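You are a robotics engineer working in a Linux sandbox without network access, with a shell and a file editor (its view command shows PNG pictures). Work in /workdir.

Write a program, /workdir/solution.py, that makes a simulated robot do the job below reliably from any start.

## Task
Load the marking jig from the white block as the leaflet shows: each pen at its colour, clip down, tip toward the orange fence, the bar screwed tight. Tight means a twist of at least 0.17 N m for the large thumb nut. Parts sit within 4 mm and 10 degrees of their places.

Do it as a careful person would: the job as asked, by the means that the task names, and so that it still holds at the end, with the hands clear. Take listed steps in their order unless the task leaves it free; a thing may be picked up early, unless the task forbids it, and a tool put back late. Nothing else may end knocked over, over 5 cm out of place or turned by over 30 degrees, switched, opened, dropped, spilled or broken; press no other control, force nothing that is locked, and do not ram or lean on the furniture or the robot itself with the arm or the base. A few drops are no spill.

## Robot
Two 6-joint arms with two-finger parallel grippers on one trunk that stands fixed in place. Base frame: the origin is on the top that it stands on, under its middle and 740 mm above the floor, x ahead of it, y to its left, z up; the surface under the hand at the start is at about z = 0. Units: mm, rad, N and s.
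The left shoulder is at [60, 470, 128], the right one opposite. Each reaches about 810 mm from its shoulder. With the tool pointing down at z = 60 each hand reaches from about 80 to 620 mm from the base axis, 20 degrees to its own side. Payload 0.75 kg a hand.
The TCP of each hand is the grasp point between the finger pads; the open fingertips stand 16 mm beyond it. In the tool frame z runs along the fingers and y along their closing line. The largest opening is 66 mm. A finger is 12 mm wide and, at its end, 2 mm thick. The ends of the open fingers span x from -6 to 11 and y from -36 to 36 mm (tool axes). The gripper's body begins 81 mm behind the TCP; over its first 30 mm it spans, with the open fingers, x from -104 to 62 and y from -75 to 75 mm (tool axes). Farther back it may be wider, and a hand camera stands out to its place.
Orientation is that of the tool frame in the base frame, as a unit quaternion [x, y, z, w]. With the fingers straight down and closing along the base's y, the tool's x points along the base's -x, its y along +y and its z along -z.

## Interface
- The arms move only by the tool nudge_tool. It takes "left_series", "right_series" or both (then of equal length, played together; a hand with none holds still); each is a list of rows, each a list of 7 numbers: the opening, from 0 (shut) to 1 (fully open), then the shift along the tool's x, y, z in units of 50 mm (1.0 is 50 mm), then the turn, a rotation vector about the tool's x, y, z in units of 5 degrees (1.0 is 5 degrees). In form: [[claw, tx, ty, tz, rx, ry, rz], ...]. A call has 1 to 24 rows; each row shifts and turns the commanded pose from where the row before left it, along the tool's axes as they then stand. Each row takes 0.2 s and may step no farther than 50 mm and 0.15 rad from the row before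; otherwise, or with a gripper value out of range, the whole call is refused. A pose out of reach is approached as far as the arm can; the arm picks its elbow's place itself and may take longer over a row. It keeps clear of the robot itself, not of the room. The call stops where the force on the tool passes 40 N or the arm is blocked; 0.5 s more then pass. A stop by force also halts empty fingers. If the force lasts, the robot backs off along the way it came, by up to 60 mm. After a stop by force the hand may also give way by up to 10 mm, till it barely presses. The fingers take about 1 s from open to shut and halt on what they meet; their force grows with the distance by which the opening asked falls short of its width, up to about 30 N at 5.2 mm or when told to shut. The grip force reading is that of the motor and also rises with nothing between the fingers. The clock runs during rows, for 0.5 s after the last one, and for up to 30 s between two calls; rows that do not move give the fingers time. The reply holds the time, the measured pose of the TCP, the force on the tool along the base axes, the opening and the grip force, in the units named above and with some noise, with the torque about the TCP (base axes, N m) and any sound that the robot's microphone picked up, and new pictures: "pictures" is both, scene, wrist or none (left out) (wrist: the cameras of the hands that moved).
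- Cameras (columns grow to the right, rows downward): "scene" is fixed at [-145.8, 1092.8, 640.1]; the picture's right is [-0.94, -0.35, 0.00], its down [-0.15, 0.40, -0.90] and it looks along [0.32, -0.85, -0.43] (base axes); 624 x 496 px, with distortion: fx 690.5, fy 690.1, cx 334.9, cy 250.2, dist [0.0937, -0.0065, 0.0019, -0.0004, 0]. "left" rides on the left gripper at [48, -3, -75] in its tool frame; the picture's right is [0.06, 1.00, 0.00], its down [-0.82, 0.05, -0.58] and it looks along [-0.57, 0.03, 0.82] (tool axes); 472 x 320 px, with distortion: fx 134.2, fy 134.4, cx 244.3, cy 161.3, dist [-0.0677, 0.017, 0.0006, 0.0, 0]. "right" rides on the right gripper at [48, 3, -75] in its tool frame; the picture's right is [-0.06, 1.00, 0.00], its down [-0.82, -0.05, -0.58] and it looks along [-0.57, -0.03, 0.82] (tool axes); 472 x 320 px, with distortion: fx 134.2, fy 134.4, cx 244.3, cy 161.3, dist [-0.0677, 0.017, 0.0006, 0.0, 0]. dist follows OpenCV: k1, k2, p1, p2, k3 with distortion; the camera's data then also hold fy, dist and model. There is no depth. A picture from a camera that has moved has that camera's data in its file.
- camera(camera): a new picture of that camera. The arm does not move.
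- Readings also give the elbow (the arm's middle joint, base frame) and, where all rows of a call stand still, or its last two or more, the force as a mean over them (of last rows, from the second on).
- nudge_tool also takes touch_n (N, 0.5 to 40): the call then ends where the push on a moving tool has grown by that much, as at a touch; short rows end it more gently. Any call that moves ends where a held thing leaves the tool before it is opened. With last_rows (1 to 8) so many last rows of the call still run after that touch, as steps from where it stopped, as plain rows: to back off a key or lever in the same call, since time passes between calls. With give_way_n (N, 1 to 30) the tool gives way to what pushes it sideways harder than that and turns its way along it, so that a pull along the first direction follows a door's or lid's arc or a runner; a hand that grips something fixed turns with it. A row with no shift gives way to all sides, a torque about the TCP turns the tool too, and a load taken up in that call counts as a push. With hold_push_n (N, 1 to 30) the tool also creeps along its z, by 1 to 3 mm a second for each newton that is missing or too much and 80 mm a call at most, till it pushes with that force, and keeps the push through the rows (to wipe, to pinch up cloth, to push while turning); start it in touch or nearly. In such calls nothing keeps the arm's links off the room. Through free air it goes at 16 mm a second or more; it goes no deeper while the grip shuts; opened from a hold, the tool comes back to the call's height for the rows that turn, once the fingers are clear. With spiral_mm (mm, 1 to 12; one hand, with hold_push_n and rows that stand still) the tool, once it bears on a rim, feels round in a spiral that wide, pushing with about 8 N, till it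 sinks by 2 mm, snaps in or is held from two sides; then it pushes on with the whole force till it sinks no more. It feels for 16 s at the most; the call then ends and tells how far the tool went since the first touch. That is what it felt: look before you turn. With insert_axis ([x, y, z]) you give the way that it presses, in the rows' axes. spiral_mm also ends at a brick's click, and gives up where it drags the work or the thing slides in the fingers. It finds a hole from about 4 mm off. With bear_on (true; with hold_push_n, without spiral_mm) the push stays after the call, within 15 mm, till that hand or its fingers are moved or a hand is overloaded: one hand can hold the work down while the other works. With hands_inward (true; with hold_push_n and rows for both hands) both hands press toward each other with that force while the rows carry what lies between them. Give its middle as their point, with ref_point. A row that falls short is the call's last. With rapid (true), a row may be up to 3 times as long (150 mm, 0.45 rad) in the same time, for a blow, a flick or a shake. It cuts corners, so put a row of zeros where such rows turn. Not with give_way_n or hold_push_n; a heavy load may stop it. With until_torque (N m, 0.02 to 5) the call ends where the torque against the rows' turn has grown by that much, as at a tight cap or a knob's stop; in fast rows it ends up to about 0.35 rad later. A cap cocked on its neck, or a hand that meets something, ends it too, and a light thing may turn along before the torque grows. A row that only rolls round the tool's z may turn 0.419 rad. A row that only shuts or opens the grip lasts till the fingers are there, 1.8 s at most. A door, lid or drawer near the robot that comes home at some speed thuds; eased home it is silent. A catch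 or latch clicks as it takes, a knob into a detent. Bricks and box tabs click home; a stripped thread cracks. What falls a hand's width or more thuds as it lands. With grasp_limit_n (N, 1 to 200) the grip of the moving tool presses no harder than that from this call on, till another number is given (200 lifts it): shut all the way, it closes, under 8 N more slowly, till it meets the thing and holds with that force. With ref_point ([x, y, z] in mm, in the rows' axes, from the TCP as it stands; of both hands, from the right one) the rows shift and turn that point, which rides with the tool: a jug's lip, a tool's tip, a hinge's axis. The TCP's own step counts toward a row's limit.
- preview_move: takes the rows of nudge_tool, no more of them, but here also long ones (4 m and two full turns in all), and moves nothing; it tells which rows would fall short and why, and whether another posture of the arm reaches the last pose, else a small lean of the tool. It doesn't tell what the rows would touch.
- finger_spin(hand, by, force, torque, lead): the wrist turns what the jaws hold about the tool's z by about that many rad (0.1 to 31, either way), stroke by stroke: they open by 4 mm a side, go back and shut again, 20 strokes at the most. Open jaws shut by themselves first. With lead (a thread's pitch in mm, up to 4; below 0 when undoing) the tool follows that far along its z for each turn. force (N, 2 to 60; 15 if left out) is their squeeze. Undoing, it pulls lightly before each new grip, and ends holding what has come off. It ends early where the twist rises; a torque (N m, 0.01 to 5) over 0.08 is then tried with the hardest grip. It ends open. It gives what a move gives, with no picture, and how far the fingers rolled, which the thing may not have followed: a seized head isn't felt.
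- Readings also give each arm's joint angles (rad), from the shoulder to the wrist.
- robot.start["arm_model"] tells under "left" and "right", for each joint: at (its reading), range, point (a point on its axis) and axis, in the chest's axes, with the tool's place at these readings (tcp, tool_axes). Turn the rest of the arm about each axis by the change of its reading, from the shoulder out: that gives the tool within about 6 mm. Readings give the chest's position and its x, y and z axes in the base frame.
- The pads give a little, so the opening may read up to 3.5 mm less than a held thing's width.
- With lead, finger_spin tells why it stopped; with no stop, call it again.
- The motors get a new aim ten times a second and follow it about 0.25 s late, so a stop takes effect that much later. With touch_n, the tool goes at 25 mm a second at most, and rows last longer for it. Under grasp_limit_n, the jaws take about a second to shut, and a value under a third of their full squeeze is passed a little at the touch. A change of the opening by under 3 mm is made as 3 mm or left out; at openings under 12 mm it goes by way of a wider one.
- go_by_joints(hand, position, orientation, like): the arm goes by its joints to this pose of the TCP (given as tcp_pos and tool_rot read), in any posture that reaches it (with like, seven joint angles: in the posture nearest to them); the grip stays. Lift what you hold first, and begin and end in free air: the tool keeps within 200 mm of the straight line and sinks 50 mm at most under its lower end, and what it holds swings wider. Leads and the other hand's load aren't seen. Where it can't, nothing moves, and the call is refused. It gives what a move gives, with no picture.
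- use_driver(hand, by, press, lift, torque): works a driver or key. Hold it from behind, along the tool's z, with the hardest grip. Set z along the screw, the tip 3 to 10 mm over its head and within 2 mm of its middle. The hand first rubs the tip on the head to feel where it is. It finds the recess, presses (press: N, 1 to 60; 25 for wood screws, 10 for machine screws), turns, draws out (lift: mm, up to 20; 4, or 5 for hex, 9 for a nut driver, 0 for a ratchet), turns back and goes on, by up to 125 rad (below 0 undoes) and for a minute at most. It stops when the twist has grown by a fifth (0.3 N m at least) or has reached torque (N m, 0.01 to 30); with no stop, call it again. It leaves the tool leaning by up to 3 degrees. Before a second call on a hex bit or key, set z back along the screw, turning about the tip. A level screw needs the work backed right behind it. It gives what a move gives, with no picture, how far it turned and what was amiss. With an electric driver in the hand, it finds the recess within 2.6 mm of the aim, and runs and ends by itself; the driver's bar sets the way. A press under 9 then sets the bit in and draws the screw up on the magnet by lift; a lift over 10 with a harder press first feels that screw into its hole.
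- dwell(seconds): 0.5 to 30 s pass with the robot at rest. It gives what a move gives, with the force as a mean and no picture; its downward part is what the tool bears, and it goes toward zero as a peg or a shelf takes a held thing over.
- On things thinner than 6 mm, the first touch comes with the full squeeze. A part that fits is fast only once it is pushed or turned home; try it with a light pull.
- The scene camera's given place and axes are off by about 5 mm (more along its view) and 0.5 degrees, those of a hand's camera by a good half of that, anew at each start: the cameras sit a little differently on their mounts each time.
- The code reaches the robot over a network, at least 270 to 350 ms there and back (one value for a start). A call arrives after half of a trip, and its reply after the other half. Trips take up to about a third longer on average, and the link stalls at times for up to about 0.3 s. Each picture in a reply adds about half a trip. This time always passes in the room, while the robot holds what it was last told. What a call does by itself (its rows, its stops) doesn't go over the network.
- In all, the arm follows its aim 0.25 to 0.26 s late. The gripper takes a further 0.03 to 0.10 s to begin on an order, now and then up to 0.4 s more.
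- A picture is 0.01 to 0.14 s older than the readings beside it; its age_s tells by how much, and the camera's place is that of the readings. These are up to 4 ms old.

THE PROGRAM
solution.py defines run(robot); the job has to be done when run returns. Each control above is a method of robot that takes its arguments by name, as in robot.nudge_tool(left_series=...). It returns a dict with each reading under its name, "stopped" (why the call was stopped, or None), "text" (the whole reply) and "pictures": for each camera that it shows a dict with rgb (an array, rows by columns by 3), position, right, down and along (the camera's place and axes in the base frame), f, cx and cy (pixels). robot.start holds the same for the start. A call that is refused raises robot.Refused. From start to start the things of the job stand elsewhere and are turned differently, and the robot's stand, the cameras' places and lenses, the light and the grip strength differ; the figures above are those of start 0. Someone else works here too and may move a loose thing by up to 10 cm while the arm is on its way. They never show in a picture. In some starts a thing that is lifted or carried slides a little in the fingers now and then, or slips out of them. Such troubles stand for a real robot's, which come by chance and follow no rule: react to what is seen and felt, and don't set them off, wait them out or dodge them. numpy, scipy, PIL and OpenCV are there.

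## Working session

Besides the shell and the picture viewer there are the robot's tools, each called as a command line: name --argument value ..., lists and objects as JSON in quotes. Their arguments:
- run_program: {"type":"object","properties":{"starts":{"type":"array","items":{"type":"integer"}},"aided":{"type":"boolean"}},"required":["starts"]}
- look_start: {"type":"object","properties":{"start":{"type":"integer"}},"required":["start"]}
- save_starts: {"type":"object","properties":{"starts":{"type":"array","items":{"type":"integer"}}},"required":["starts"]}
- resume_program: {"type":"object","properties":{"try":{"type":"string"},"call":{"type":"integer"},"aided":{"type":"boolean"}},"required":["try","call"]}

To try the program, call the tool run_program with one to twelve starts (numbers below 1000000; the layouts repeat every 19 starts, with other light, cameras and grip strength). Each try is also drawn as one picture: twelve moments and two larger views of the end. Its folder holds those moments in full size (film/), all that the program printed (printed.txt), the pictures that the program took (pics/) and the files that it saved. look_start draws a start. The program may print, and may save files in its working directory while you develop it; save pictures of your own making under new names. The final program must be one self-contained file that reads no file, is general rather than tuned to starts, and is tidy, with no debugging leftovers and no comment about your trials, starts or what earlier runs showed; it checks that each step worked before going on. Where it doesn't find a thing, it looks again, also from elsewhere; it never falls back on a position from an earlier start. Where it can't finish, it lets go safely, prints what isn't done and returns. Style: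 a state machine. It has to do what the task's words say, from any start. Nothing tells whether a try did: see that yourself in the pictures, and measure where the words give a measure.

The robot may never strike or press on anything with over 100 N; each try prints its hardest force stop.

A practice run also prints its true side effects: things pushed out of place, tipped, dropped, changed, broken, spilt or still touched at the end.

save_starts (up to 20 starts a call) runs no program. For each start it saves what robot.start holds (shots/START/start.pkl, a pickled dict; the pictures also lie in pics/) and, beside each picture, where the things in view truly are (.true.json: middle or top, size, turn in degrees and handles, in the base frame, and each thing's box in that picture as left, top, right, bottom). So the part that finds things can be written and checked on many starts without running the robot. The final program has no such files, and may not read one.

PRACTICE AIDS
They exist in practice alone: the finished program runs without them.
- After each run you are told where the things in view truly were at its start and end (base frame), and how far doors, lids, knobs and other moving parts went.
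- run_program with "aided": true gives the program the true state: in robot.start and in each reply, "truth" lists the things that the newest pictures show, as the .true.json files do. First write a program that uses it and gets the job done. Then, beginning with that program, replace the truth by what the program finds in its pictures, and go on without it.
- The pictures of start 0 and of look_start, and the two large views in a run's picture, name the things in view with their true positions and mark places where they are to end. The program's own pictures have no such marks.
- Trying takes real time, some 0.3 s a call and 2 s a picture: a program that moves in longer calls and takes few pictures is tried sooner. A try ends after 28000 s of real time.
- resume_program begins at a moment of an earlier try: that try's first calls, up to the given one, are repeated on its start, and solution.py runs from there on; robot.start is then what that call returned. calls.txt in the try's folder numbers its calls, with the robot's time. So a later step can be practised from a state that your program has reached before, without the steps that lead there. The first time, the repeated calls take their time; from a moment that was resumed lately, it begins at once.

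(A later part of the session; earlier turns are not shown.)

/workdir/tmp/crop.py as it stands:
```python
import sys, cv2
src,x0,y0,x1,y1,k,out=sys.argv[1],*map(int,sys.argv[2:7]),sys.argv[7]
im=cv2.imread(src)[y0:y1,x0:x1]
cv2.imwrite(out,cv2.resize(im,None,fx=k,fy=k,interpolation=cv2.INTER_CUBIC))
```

View /workdir/tmp/a.png

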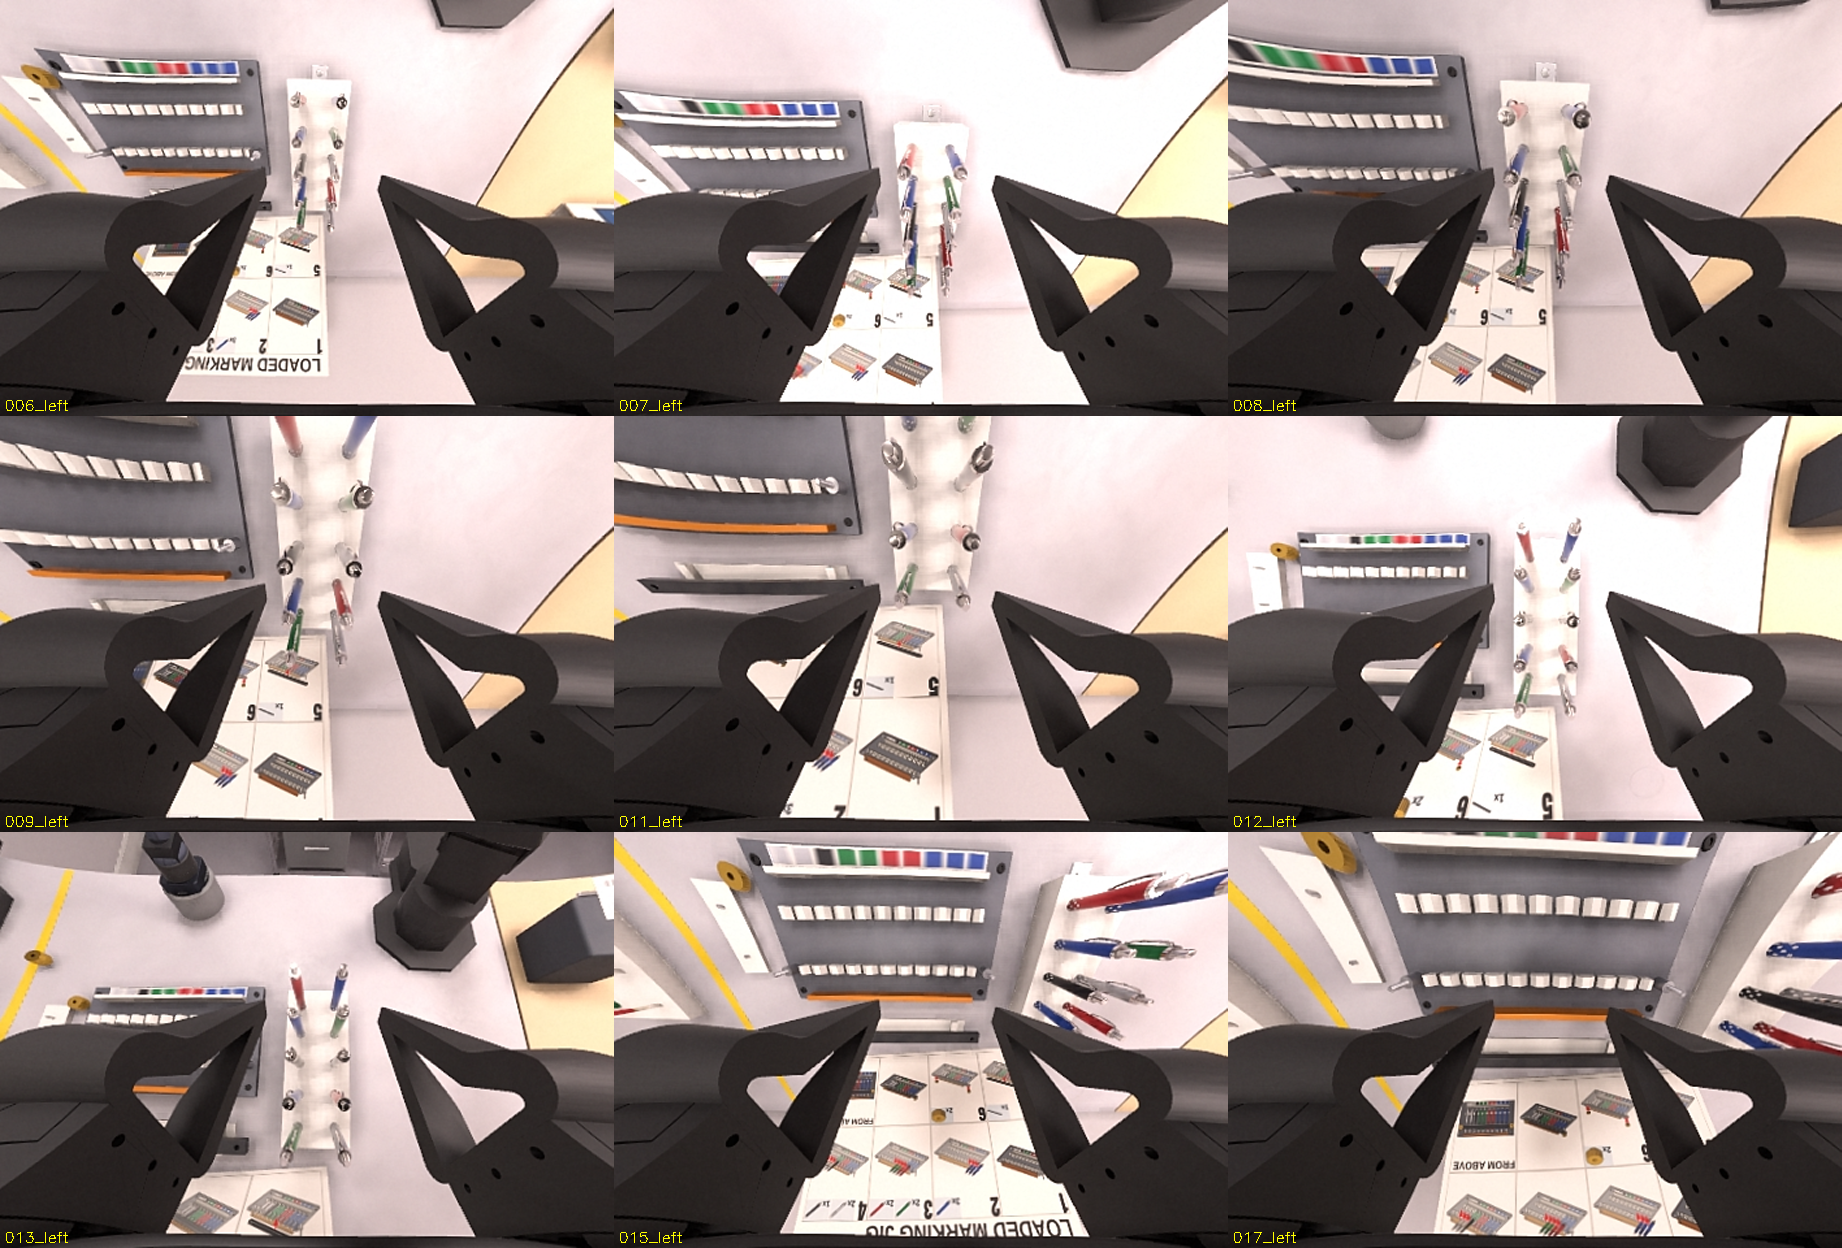

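View /workdir/tmp/b.png

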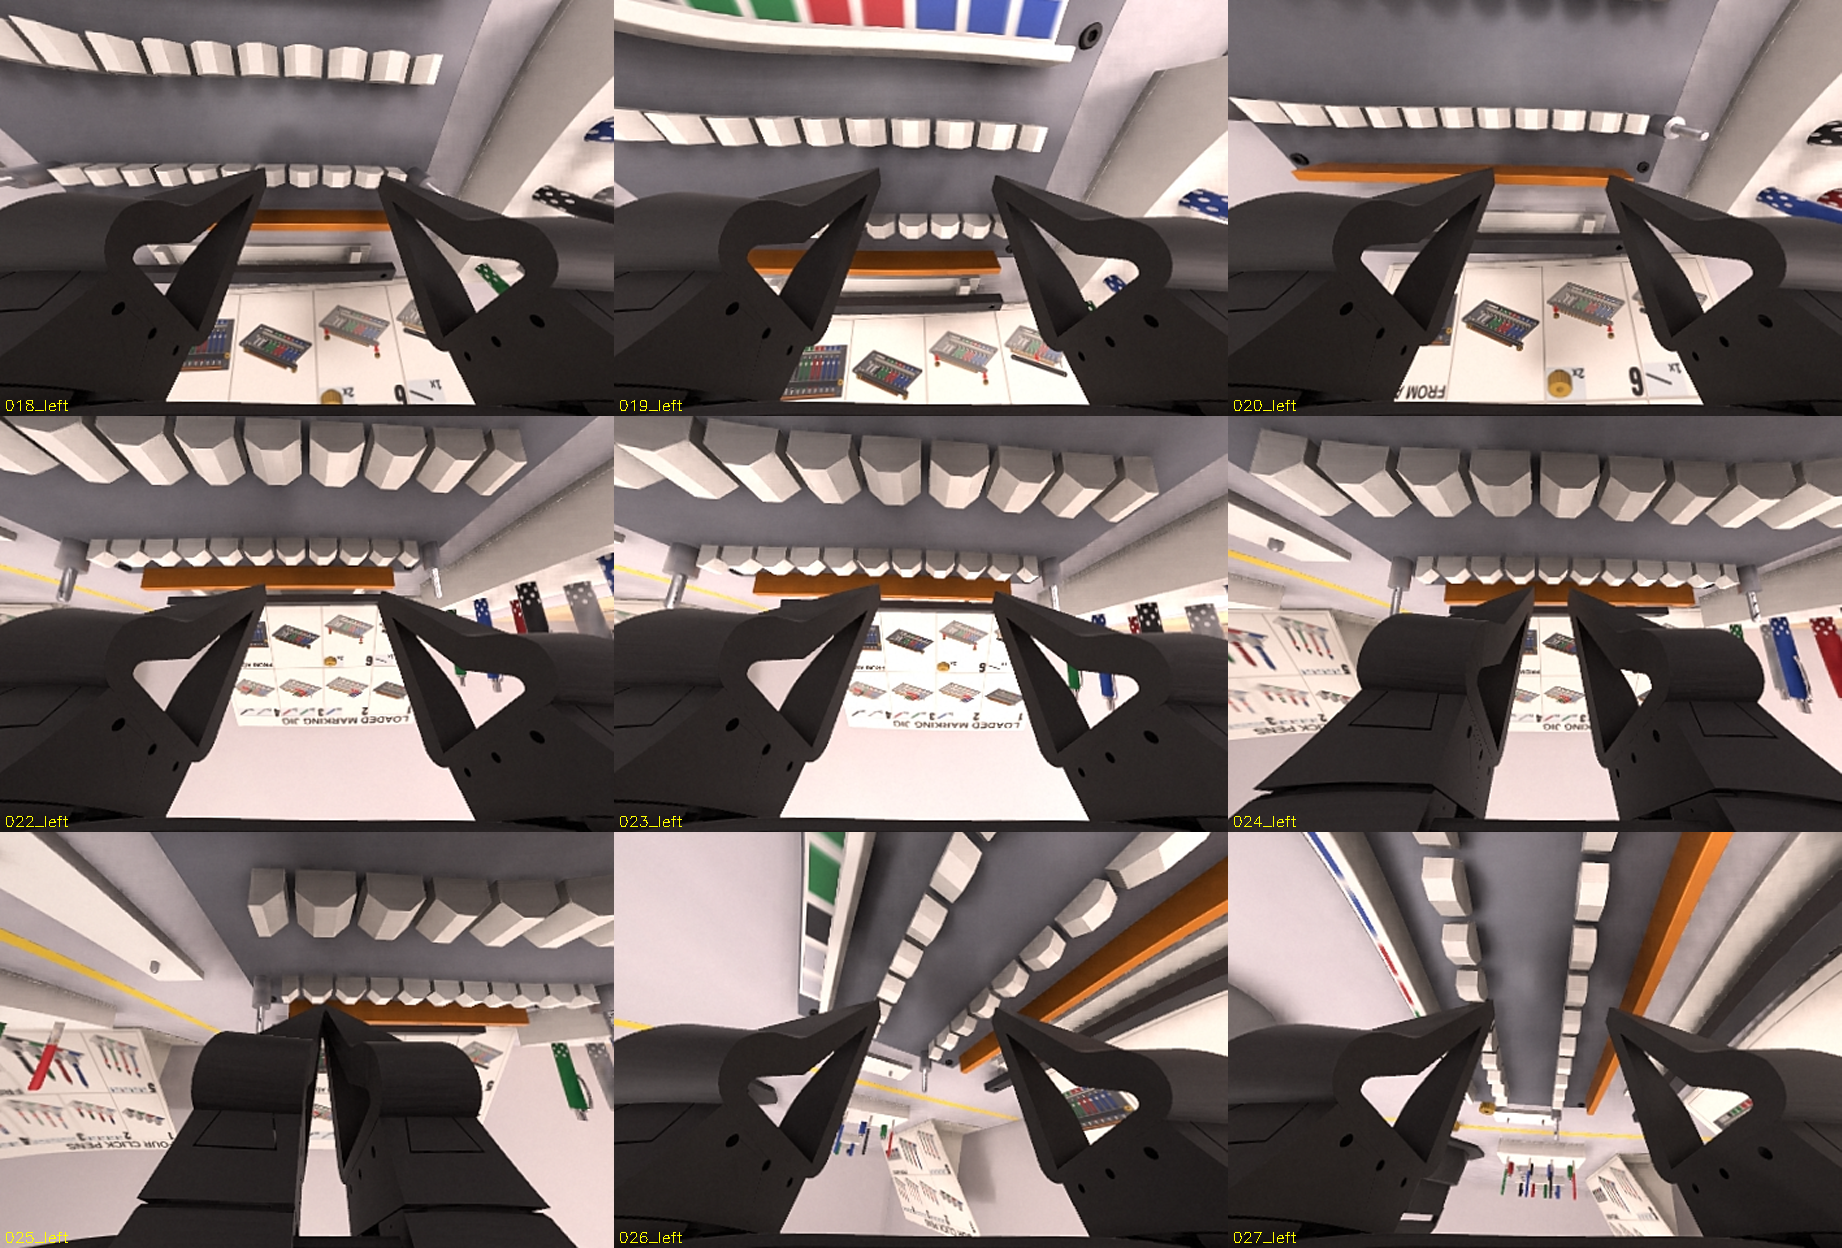

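```bash
cd /workdir; cat > geo.py <<'E'
import numpy as np, cv2, json, pickle
from scipy.spatial.transform import Rotation as Rot
class Cam:
    def __init__(s,d,rgb=None):
        s.p=np.array(d['position'],float)
        R=np.array([d['right'],d['down'],d['along']],float).T
        u,_,v=np.linalg.svd(R);s.R=u@v
        s.f=np.array([d['f'],d['fy']]);s.c=np.array([d['cx'],d['cy']]);s.k=np.array(d['dist'],float)
        s.rgb=d.get('rgb') if rgb is None else rgb
    def distort(s,x):
        k1,k2,p1,p2,k3=s.k
        r2=(x**2).sum(-1);a,b=x[...,0],x[...,1]
        g=1+r2*(k1+r2*(k2+r2*k3))
        return np.stack([a*g+2*p1*a*b+p2*(r2+2*a*a),b*g+p1*(r2+2*b*b)+2*p2*a*b],-1)
    def project(s,P):
        q=(np.asarray(P,float)-s.p)@s.R
        return s.distort(q[...,:2]/np.maximum(q[...,2:],1e-3))*s.f+s.c
    def ray(s,px):
        t=(np.asarray(px,float)-s.c)/s.f;x=t.copy()
        for _ in range(40): x=x+0.7*(t-s.distort(x))
        d=np.concatenate([x,np.ones(x.shape[:-1]+(1,))],-1)@s.R.T
        return d/np.linalg.norm(d,axis=-1,keepdims=True)
    def at(s,px,z):
        d=s.ray(px);return s.p+d*((z-s.p[2])/d[...,2:])
def load(path):
    return Cam(json.load(open(path+'.json')),cv2.imread(path+'.png')[...,::-1].copy())
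def tri(obs):
    A=np.zeros((3,3));b=np.zeros(3)
    for c,px in obs:
        d=c.ray(px);M=np.eye(3)-np.outer(d,d);A+=M;b+=M@c.p
    return np.linalg.solve(A,b)
E
cat > tmp/m1.py <<'E'
import sys; sys.path.insert(0,'.')
from geo import *
np.set_printoptions(precision=1,suppress=True)
c=load('shots/6/pics/000_scene')
def P(x,y): return np.array([(x+.5)/3-.5,(y+.5)/3-.5+90])
def vert(name,bot,top,z0=0):
    b=c.at(P(*bot),z0); d=c.ray(P(*top)); t=((b-c.p)[:2]@d[:2])/(d[:2]@d[:2]); print(name,b,'top',c.p+t*d)
vert('plate nl',(895,1038),(895,1015))
vert('plate nr',(1461,762),(1464,740))
vert('block',(505,1168),(495,1060))
vert('block2',(733,1055),(733,962))
for n,p,z in [('plate fr',(1197,594),10),('screw nl',(893,979),12),('screw nr',(1422,730),12),('screw fr',(1187,607),12),('screw fl',(678,803),12),('blue0',(966,958),10),('grey9',(1385,757),10),('blockfl',(248,782),45)]:
    print(n,c.at(P(*p),z))
vert('wall l',(920,950),(920,913),10)
vert('wall r',(1385,738),(1385,704),10)
vert('fence l',(709,785),(709,741),10)
vert('fence r',(1156,615),(1157,576),10)
vert('stud l',(722,836),(718,738),10)
vert('stud l',(722,836),(720,793),10)
vert('stud r',(1232,634),(1237,546),10)
vert('tooth',(866,908),(863,868),10)
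vert('tooth2',(766,830),(764,792),10)
for p,t in [((515,1000),(491,742)),((641,945),(623,698)),((321,793),(291,568))]:
    vert('pen',p,t,45)
E
python3 tmp/m1.py; P=runs/003_start6/pics; python3 tmp/crop.py $P/015_left.png 40 0 400 180 4 tmp/a.png;  python3 tmp/crop.py $P/023_left.png 0 0 472 180 4 tmp/b.png
```

```text
plate nl [217.9 156.7  -0. ] top [217.8 156.6  10.3]
plate nr [ 215.6 -161.4    0. ] top [ 215.2 -161.6   11.6]
block [246.7 298.4   0. ] top [246.5 298.   44.4]
block2 [247.5 208.3   0. ] top [246.6 206.7  40.4]
plate fr [ 401.8 -172.4   10. ]
screw nl [233.7 146.   12. ]
screw nr [ 232.6 -153.1   12. ]
screw fr [ 391.2 -155.    12. ]
screw fl [392.1 146.   12. ]
blue0 [228.8 114.9  10. ]
grey9 [ 229.  -124.2   10. ]
blockfl [469.8 297.5  45. ]
wall l [244.  125.7  10. ] top [243.9 125.5  26.9]
wall r [ 240.4 -137.    10. ] top [ 241.3 -136.2   27.6]
fence l [399.2 126.4  10. ] top [398.6 125.4  32.1]
fence r [ 397.3 -139.    10. ] top [ 397.4 -139.    32.3]
stud l [360.7 143.3  10. ] top [360.3 142.7  57.4]
stud l [360.7 143.3  10. ] top [360.6 143.2  31. ]
stud r [ 357.8 -154.7   10. ] top [ 357.5 -155.    59.1]
tooth [279.8 126.   10. ] top [280.2 126.6  28.8]
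tooth2 [352.8 126.5  10. ] top [352.9 126.5  28.7]
pen [270.6 279.   45. ] top [270.2 278.2 146.9]
pen [270.7 230.1  45. ] top [270.5 229.8 145.9]
pen [442.8 278.3  45. ] top [442.5 277.4 145.5]
```

View /workdir/tmp/a.png

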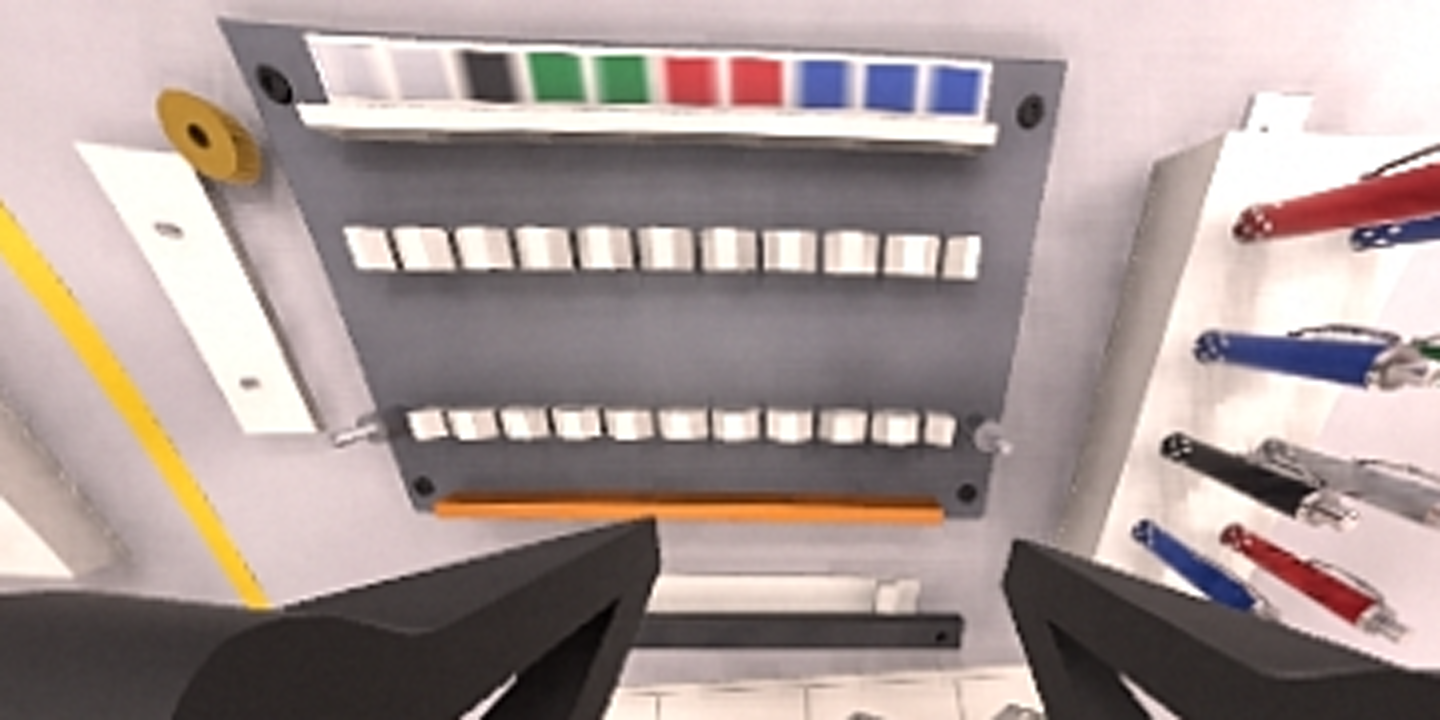

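View /workdir/tmp/b.png

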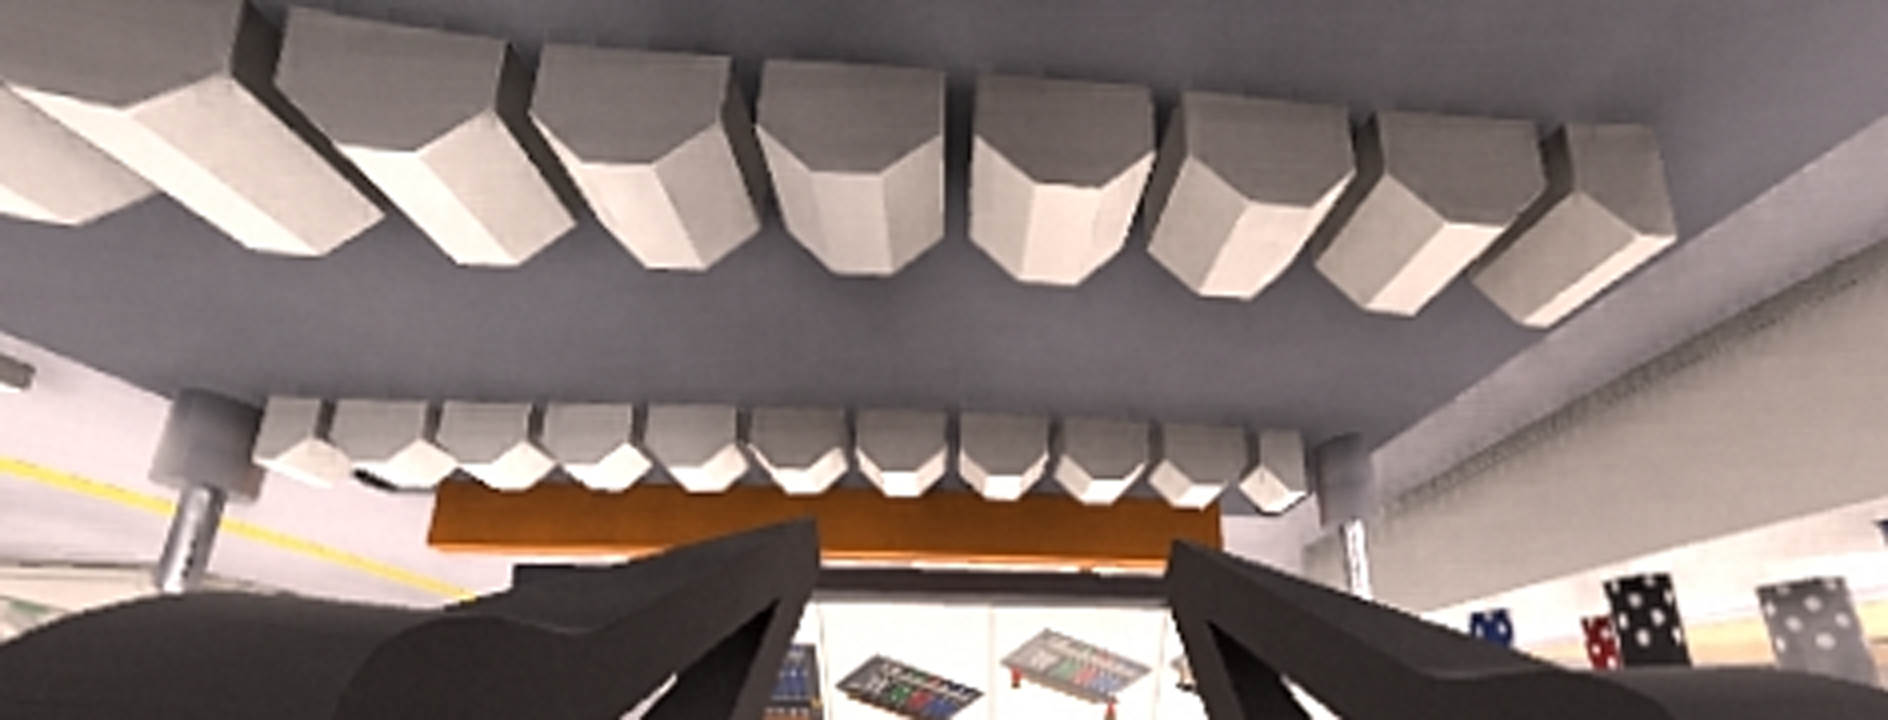

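```bash
cd /workdir; cat > tmp/k1.py <<'E'
import sys; sys.path.insert(0,'.')
from geo import *
from scipy.optimize import least_squares
np.set_printoptions(precision=2,suppress=True,linewidth=170)
J=[0,1,3,4,5,6]
def fk(m,q):
    R=np.eye(3);t=np.zeros(3)
    for i,j in enumerate(J):
        a=np.array(m['axis'][j]);a/=np.linalg.norm(a);p=np.array(m['point'][j])
        Ri=Rot.from_rotvec(a*(q[i]-m['at'][j])).as_matrix()
        t=t+R@(p-Ri@p);R=R@Ri
    return R@np.array(m['tcp'])+t,R@np.array(m['tool_axes']).T
for st in (0,1,6):
  s=pickle.load(open(f'shots/{st}/start.pkl','rb'))
  for h in ('left','right'):
    m=s['arm_model'][h]
    print(st,h)
    R=np.eye(3);t=np.zeros(3)
    for i,j in enumerate(J):
        a=np.array(m['axis'][j]);a/=np.linalg.norm(a);p=np.array(m['point'][j])
        if st==0: print('  ',R@p+t,R@a)
        Ri=Rot.from_rotvec(a*(0-m['at'][j])).as_matrix()
        t=t+R@(p-Ri@p);R=R@Ri
    p,R=fk(m,np.zeros(6));print(p,R.ravel())
s=pickle.load(open(f'shots/6/start.pkl','rb'))
LOG=pickle.load(open('runs/003_start6/log.pkl','rb'))
print(LOG[-1][3].keys())
qprev={}
for h,p,R,o in LOG:
    m=s['arm_model'][h];q=np.array(o[h+'_joint angles'])[J]
    pf,Rf=fk(m,q);pf=pf+[0,0,128]
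    pm=np.array(o[h+'_tcp_pos']);Rm=Rot.from_quat(o[h+'_tool_rot']).as_matrix()
    def res(x):
        a,b=fk(m,x);return np.r_[a+[0,0,128]-p,200*Rot.from_matrix(b@R.T).as_rotvec()]
    qc=least_squares(res,q).x
    print(h[0],pf-pm,np.degrees(Rot.from_matrix(Rf@Rm.T).as_rotvec()),'qcmd-q mrad',((qc-q)*1000).round(0),'dq',((q-qprev.get(h,q))*1000).round(0))
    qprev[h]=q
E
python3 tmp/k1.py
```

```text
0 left
   [ 60. 470. -48.] [ 0.  0. -1.]
   [ 60. 470.  -0.] [0. 1. 0.]
   [119.59 470.04 300.03] [ 0.  1. -0.]
   [119.61 469.99 500.04] [ 0. -0. -1.]
   [119.54 470.01 600.01] [0. 1. 0.]
   [119.54 470.01 704.81] [ 0. -0. -1.]
[119.4  470.05 799.82] [ 1.  0. -0. -0.  1.  0.  0. -0.  1.]
0 right
   [  60. -470.  -48.] [0. 0. 1.]
   [  60. -470.    0.] [-0.  1.  0.]
   [ 119.56 -470.03  300.  ] [-0.  1.  0.]
   [ 119.49 -469.98  499.99] [0. 0. 1.]
   [ 119.5  -469.96  599.98] [-0.  1. -0.]
   [ 119.47 -469.96  704.79] [-0.  0.  1.]
[ 119.43 -469.96  799.79] [ 1. -0. -0.  0.  1.  0.  0. -0.  1.]
1 left
[119.57 470.06 799.75] [ 1.  0. -0. -0.  1.  0.  0. -0.  1.]
1 right
[ 119.43 -469.95  799.74] [ 1. -0. -0.  0.  1.  0.  0. -0.  1.]
6 left
[119.56 470.   799.76] [ 1.  0. -0. -0.  1. -0.  0.  0.  1.]
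6 right
[ 119.41 -470.07  799.77] [ 1. -0. -0.  0.  1. -0.  0.  0.  1.]
dict_keys(['stopped', 'text', 't', 'left_tcp_pos', 'left_tool_rot', 'left_ft_force', 'left_mean force', 'left_torque', 'left_gripper_width', 'left_grasp_force', 'left_joint angles', 'left_elbow', 'right_tcp_pos', 'right_tool_rot', 'right_ft_force', 'right_mean force', 'right_torque', 'right_gripper_width', 'right_grasp_force', 'right_joint angles', 'right_elbow', "right joints allow a turn about the tool's z of", 'chest position', 'chest axes', 'truth', 'pictures'])
r [-0.03 -0.23  0.26] [ 0.06 -0.02  0.07] qcmd-q mrad [ 10.  -6.  -2. -12.   5.   7.] dq [0. 0. 0. 0. 0. 0.]
l [ 0.02 -0.16 -0.19] [-0.01  0.07 -0.02] qcmd-q mrad [ 1. -2.  1. -2. -2.  1.] dq [0. 0. 0. 0. 0. 0.]
l [ 0.02 -0.16 -0.19] [-0.01  0.07 -0.02] qcmd-q mrad [ 1. -2.  1. -2. -2.  1.] dq [0. 0. 0. 0. 0. 0.]
l [ 0.02 -0.16 -0.19] [-0.01  0.07 -0.02] qcmd-q mrad [ 1. -2.  1. -2. -2.  1.] dq [0. 0. 0. 0. 0. 0.]
l [ 0.24  0.04 -0.78] [-0.03  0.13 -0.03] qcmd-q mrad [ 7.  3. 14. -2. -9.  7.] dq [ 104.  124.  189.    0. -330.  103.]
l [0.32 0.36 0.12] [-0.04 -0.06  0.01] qcmd-q mrad [  1. -24.  15.  -2. -10.   1.] dq [ 122.  -86.  315.    0. -202.  122.]
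l [ 0.18 -0.31  0.25] [-0.14 -0.03 -0.04] qcmd-q mrad [ -6.   9. -10.  -2.  -7.  -3.] dq [-109.   91.  -36.    0.  -67. -112.]
l [-0.26  0.01 -0.18] [0.09 0.04 0.07] qcmd-q mrad [-5.  4. -7. -2. -2. -4.] dq [-110.  157. -180.   -1.   20. -108.]
l [-0.09 -0.24  0.35] [ 0.   -0.05 -0.06] qcmd-q mrad [-5.  8. -9. -2. -1. -1.] dq [ -84.  162. -218.    0.   54.  -86.]
l [-0.08 -0.02 -0.21] [0.06 0.05 0.03] qcmd-q mrad [-3.  3. -5. -0.  1.  1.] dq [-25.  67. -70. 265. 455.  11.]
l [-0.15 -0.22 -0.39] [ 0.05  0.12 -0.05] qcmd-q mrad [-3.  2. -3.  0. -2. -1.] dq [ -43.  143. -113.  124.  210.   14.]
l [-0.16 -0.25 -0.21] [ 0.06 -0.05 -0.07] qcmd-q mrad [  2. -28.  11.  -2.  -8.   1.] dq [ 178. -405.  261. -388. -526.   89.]
l [-0.08 -0.35 -0.25] [-0.09  0.01 -0.07] qcmd-q mrad [ -4.   7. -13.   1.   1.  -3.] dq [ 323.  517. -705.   -3.  168.  321.]
l [0.27 0.29 0.49] [-0.07 -0.03  0.05] qcmd-q mrad [  1.  -6.  11.   1. -17.  -0.] dq [  57.  247. -202.    0.  -38.   59.]
l [0.25 0.18 0.21] [-0.1  -0.02 -0.07] qcmd-q mrad [ -5. -42.  14.   1.  -7.  -6.] dq [ -56. -195.  607.    0. -388.  -56.]
l [-0.13 -0.19  0.24] [-0.08 -0.05 -0.07] qcmd-q mrad [  3. -39.  13.   1.  -9.   2.] dq [  61.  -58.  162.    0. -105.   61.]
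l [ 0.2  -0.24  0.79] [-0.03 -0.06  0.03] qcmd-q mrad [-5.  2. -7.  3.  0. -6.] dq [-125.  112. -277.   -2.  135. -125.]
l [-0.34 -0.11 -0.45] [ 0.02  0.02 -0.06] qcmd-q mrad [ -1. -37.  13.  -2.  -3.   1.] dq [ 433. -181.  492. -888. -297.  865.]
l [ 0.3   0.13 -0.34] [ 0.03 -0.08  0.01] qcmd-q mrad [-1. -2. 14. -0. -8. -1.] dq [  0.  14.  32. -37. -44.  76.]
l [-0.24 -0.22 -0.34] [ 0.11 -0.08 -0.  ] qcmd-q mrad [-1. -5.  2.  5. -4.  5.] dq [  35.  244. -423.   75.  142. -151.]
l [ 0.28  0.03 -0.21] [-0.09  0.06  0.03] qcmd-q mrad [  2. -16.  18.   6.  -4.   7.] dq [  19.  349. -661.   63.  228. -219.]
l [ 0.47  0.58 -0.46] [ 0.03 -0.03  0.13] qcmd-q mrad [ -5. -43.  -4.  10.  -3.  -8.] dq [ -236.  -412.   583.   735.  -368. -1350.]
l [ 0.03 -0.14  0.03] [ 0.04 -0.02  0.  ] qcmd-q mrad [ -3. -45.  17.   5.  -1.  -4.] dq [-166.  -58.  120.  152.  119. -741.]
l [0.08 0.02 0.5 ] [-0.1  -0.01  0.04] qcmd-q mrad [ -7.  10. -17.   4.  10.   2.] dq [  -3.  -68. -492. -101.  674. 1593.]
l [ 0.01  0.09 -0.31] [-0.03 -0.    0.04] qcmd-q mrad [  1. -22.   7.  -3.   5.  -2.] dq [-578. -703.  902.    6. -187. -567.]
r [-0.11  0.22 -0.  ] [0.06 0.01 0.06] qcmd-q mrad [  3.  16. -14.  -6.  -1.   0.] dq [ 399.  360. -250.   -5. -114.  398.]
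r [ 0.24 -0.07  0.18] [ 0.06 -0.08 -0.04] qcmd-q mrad [ 6. 14. -3. -4. -3.  2.] dq [  67.  174.    4.   -2. -185.   68.]
r [ 0.11  0.15 -0.18] [ 0.02 -0.09  0.15] qcmd-q mrad [ 2. 10. -5. -2. -6. -1.] dq [  52.  152. -101.   -2.  -42.   51.]
r [-0.01  0.23  0.2 ] [ 0.03  0.02 -0.05] qcmd-q mrad [-4. -7. -8. -4.  4. -2.] dq [-124.    2.   -6.    2.   14. -129.]
r [0.04 0.29 0.47] [-0.01  0.    0.04] qcmd-q mrad [ -1. -21.   2.  -9.  -2.   4.] dq [ -106.   -63.   116.     4.   -43. -1156.]
r [ 0.04 -0.23  0.78] [-0.04  0.01 -0.12] qcmd-q mrad [  15.   61. -111.   -5.   39.  -20.] dq [  174.   541. -1121.    -4.   557.  -310.]
r [-0.45  0.15 -0.25] [-0.07  0.02  0.2 ] qcmd-q mrad [  10.   47. -141.   -4.   59.   -9.] dq [   4.   14.   30.    0.  -20. 1560.]
```

```bash
cd /workdir; cat > tmp/g1.py <<'E'
import sys; sys.path.insert(0,'.')
from geo import *
# resample scene pictures onto the tool's x-z plane (or y-z) with a 10 mm grid
outs=[]
for st,h,plane in [(15,'left','x'),(16,'left','x'),(13,'right','x'),(6,'right','y')]:
    s=pickle.load(open(f'shots/{st}/start.pkl','rb'));c=Cam(s['pictures']['scene'])
    p=np.array(s[h+'_tcp_pos']);R=Rot.from_quat(s[h+'_tool_rot']).as_matrix()
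    k=3
    u,v=np.meshgrid(np.arange(-140,100,1/k),np.arange(-220,40,1/k))
    P=np.stack([u,0*u,v] if plane=='x' else [0*u,u+20,v],-1)@R.T+p
    px=c.project(P).astype(np.float32)
    im=cv2.remap(c.rgb,px[...,0],px[...,1],cv2.INTER_CUBIC)
    im=(255*(im/255.)**0.55).astype(np.uint8)
    for a in range(-140,100,20):
        for b in range(-220,40,20): cv2.circle(im,((a+140)*k,(b+220)*k),4 if a==0 and b==0 else 1,(255,0,0),-1)
    outs.append(im)
cv2.imwrite('tmp/a.png',np.vstack([np.hstack(outs[:2]),np.hstack(outs[2:])])[...,::-1])
E
python3 tmp/g1.py
```

```text
(no output)
```

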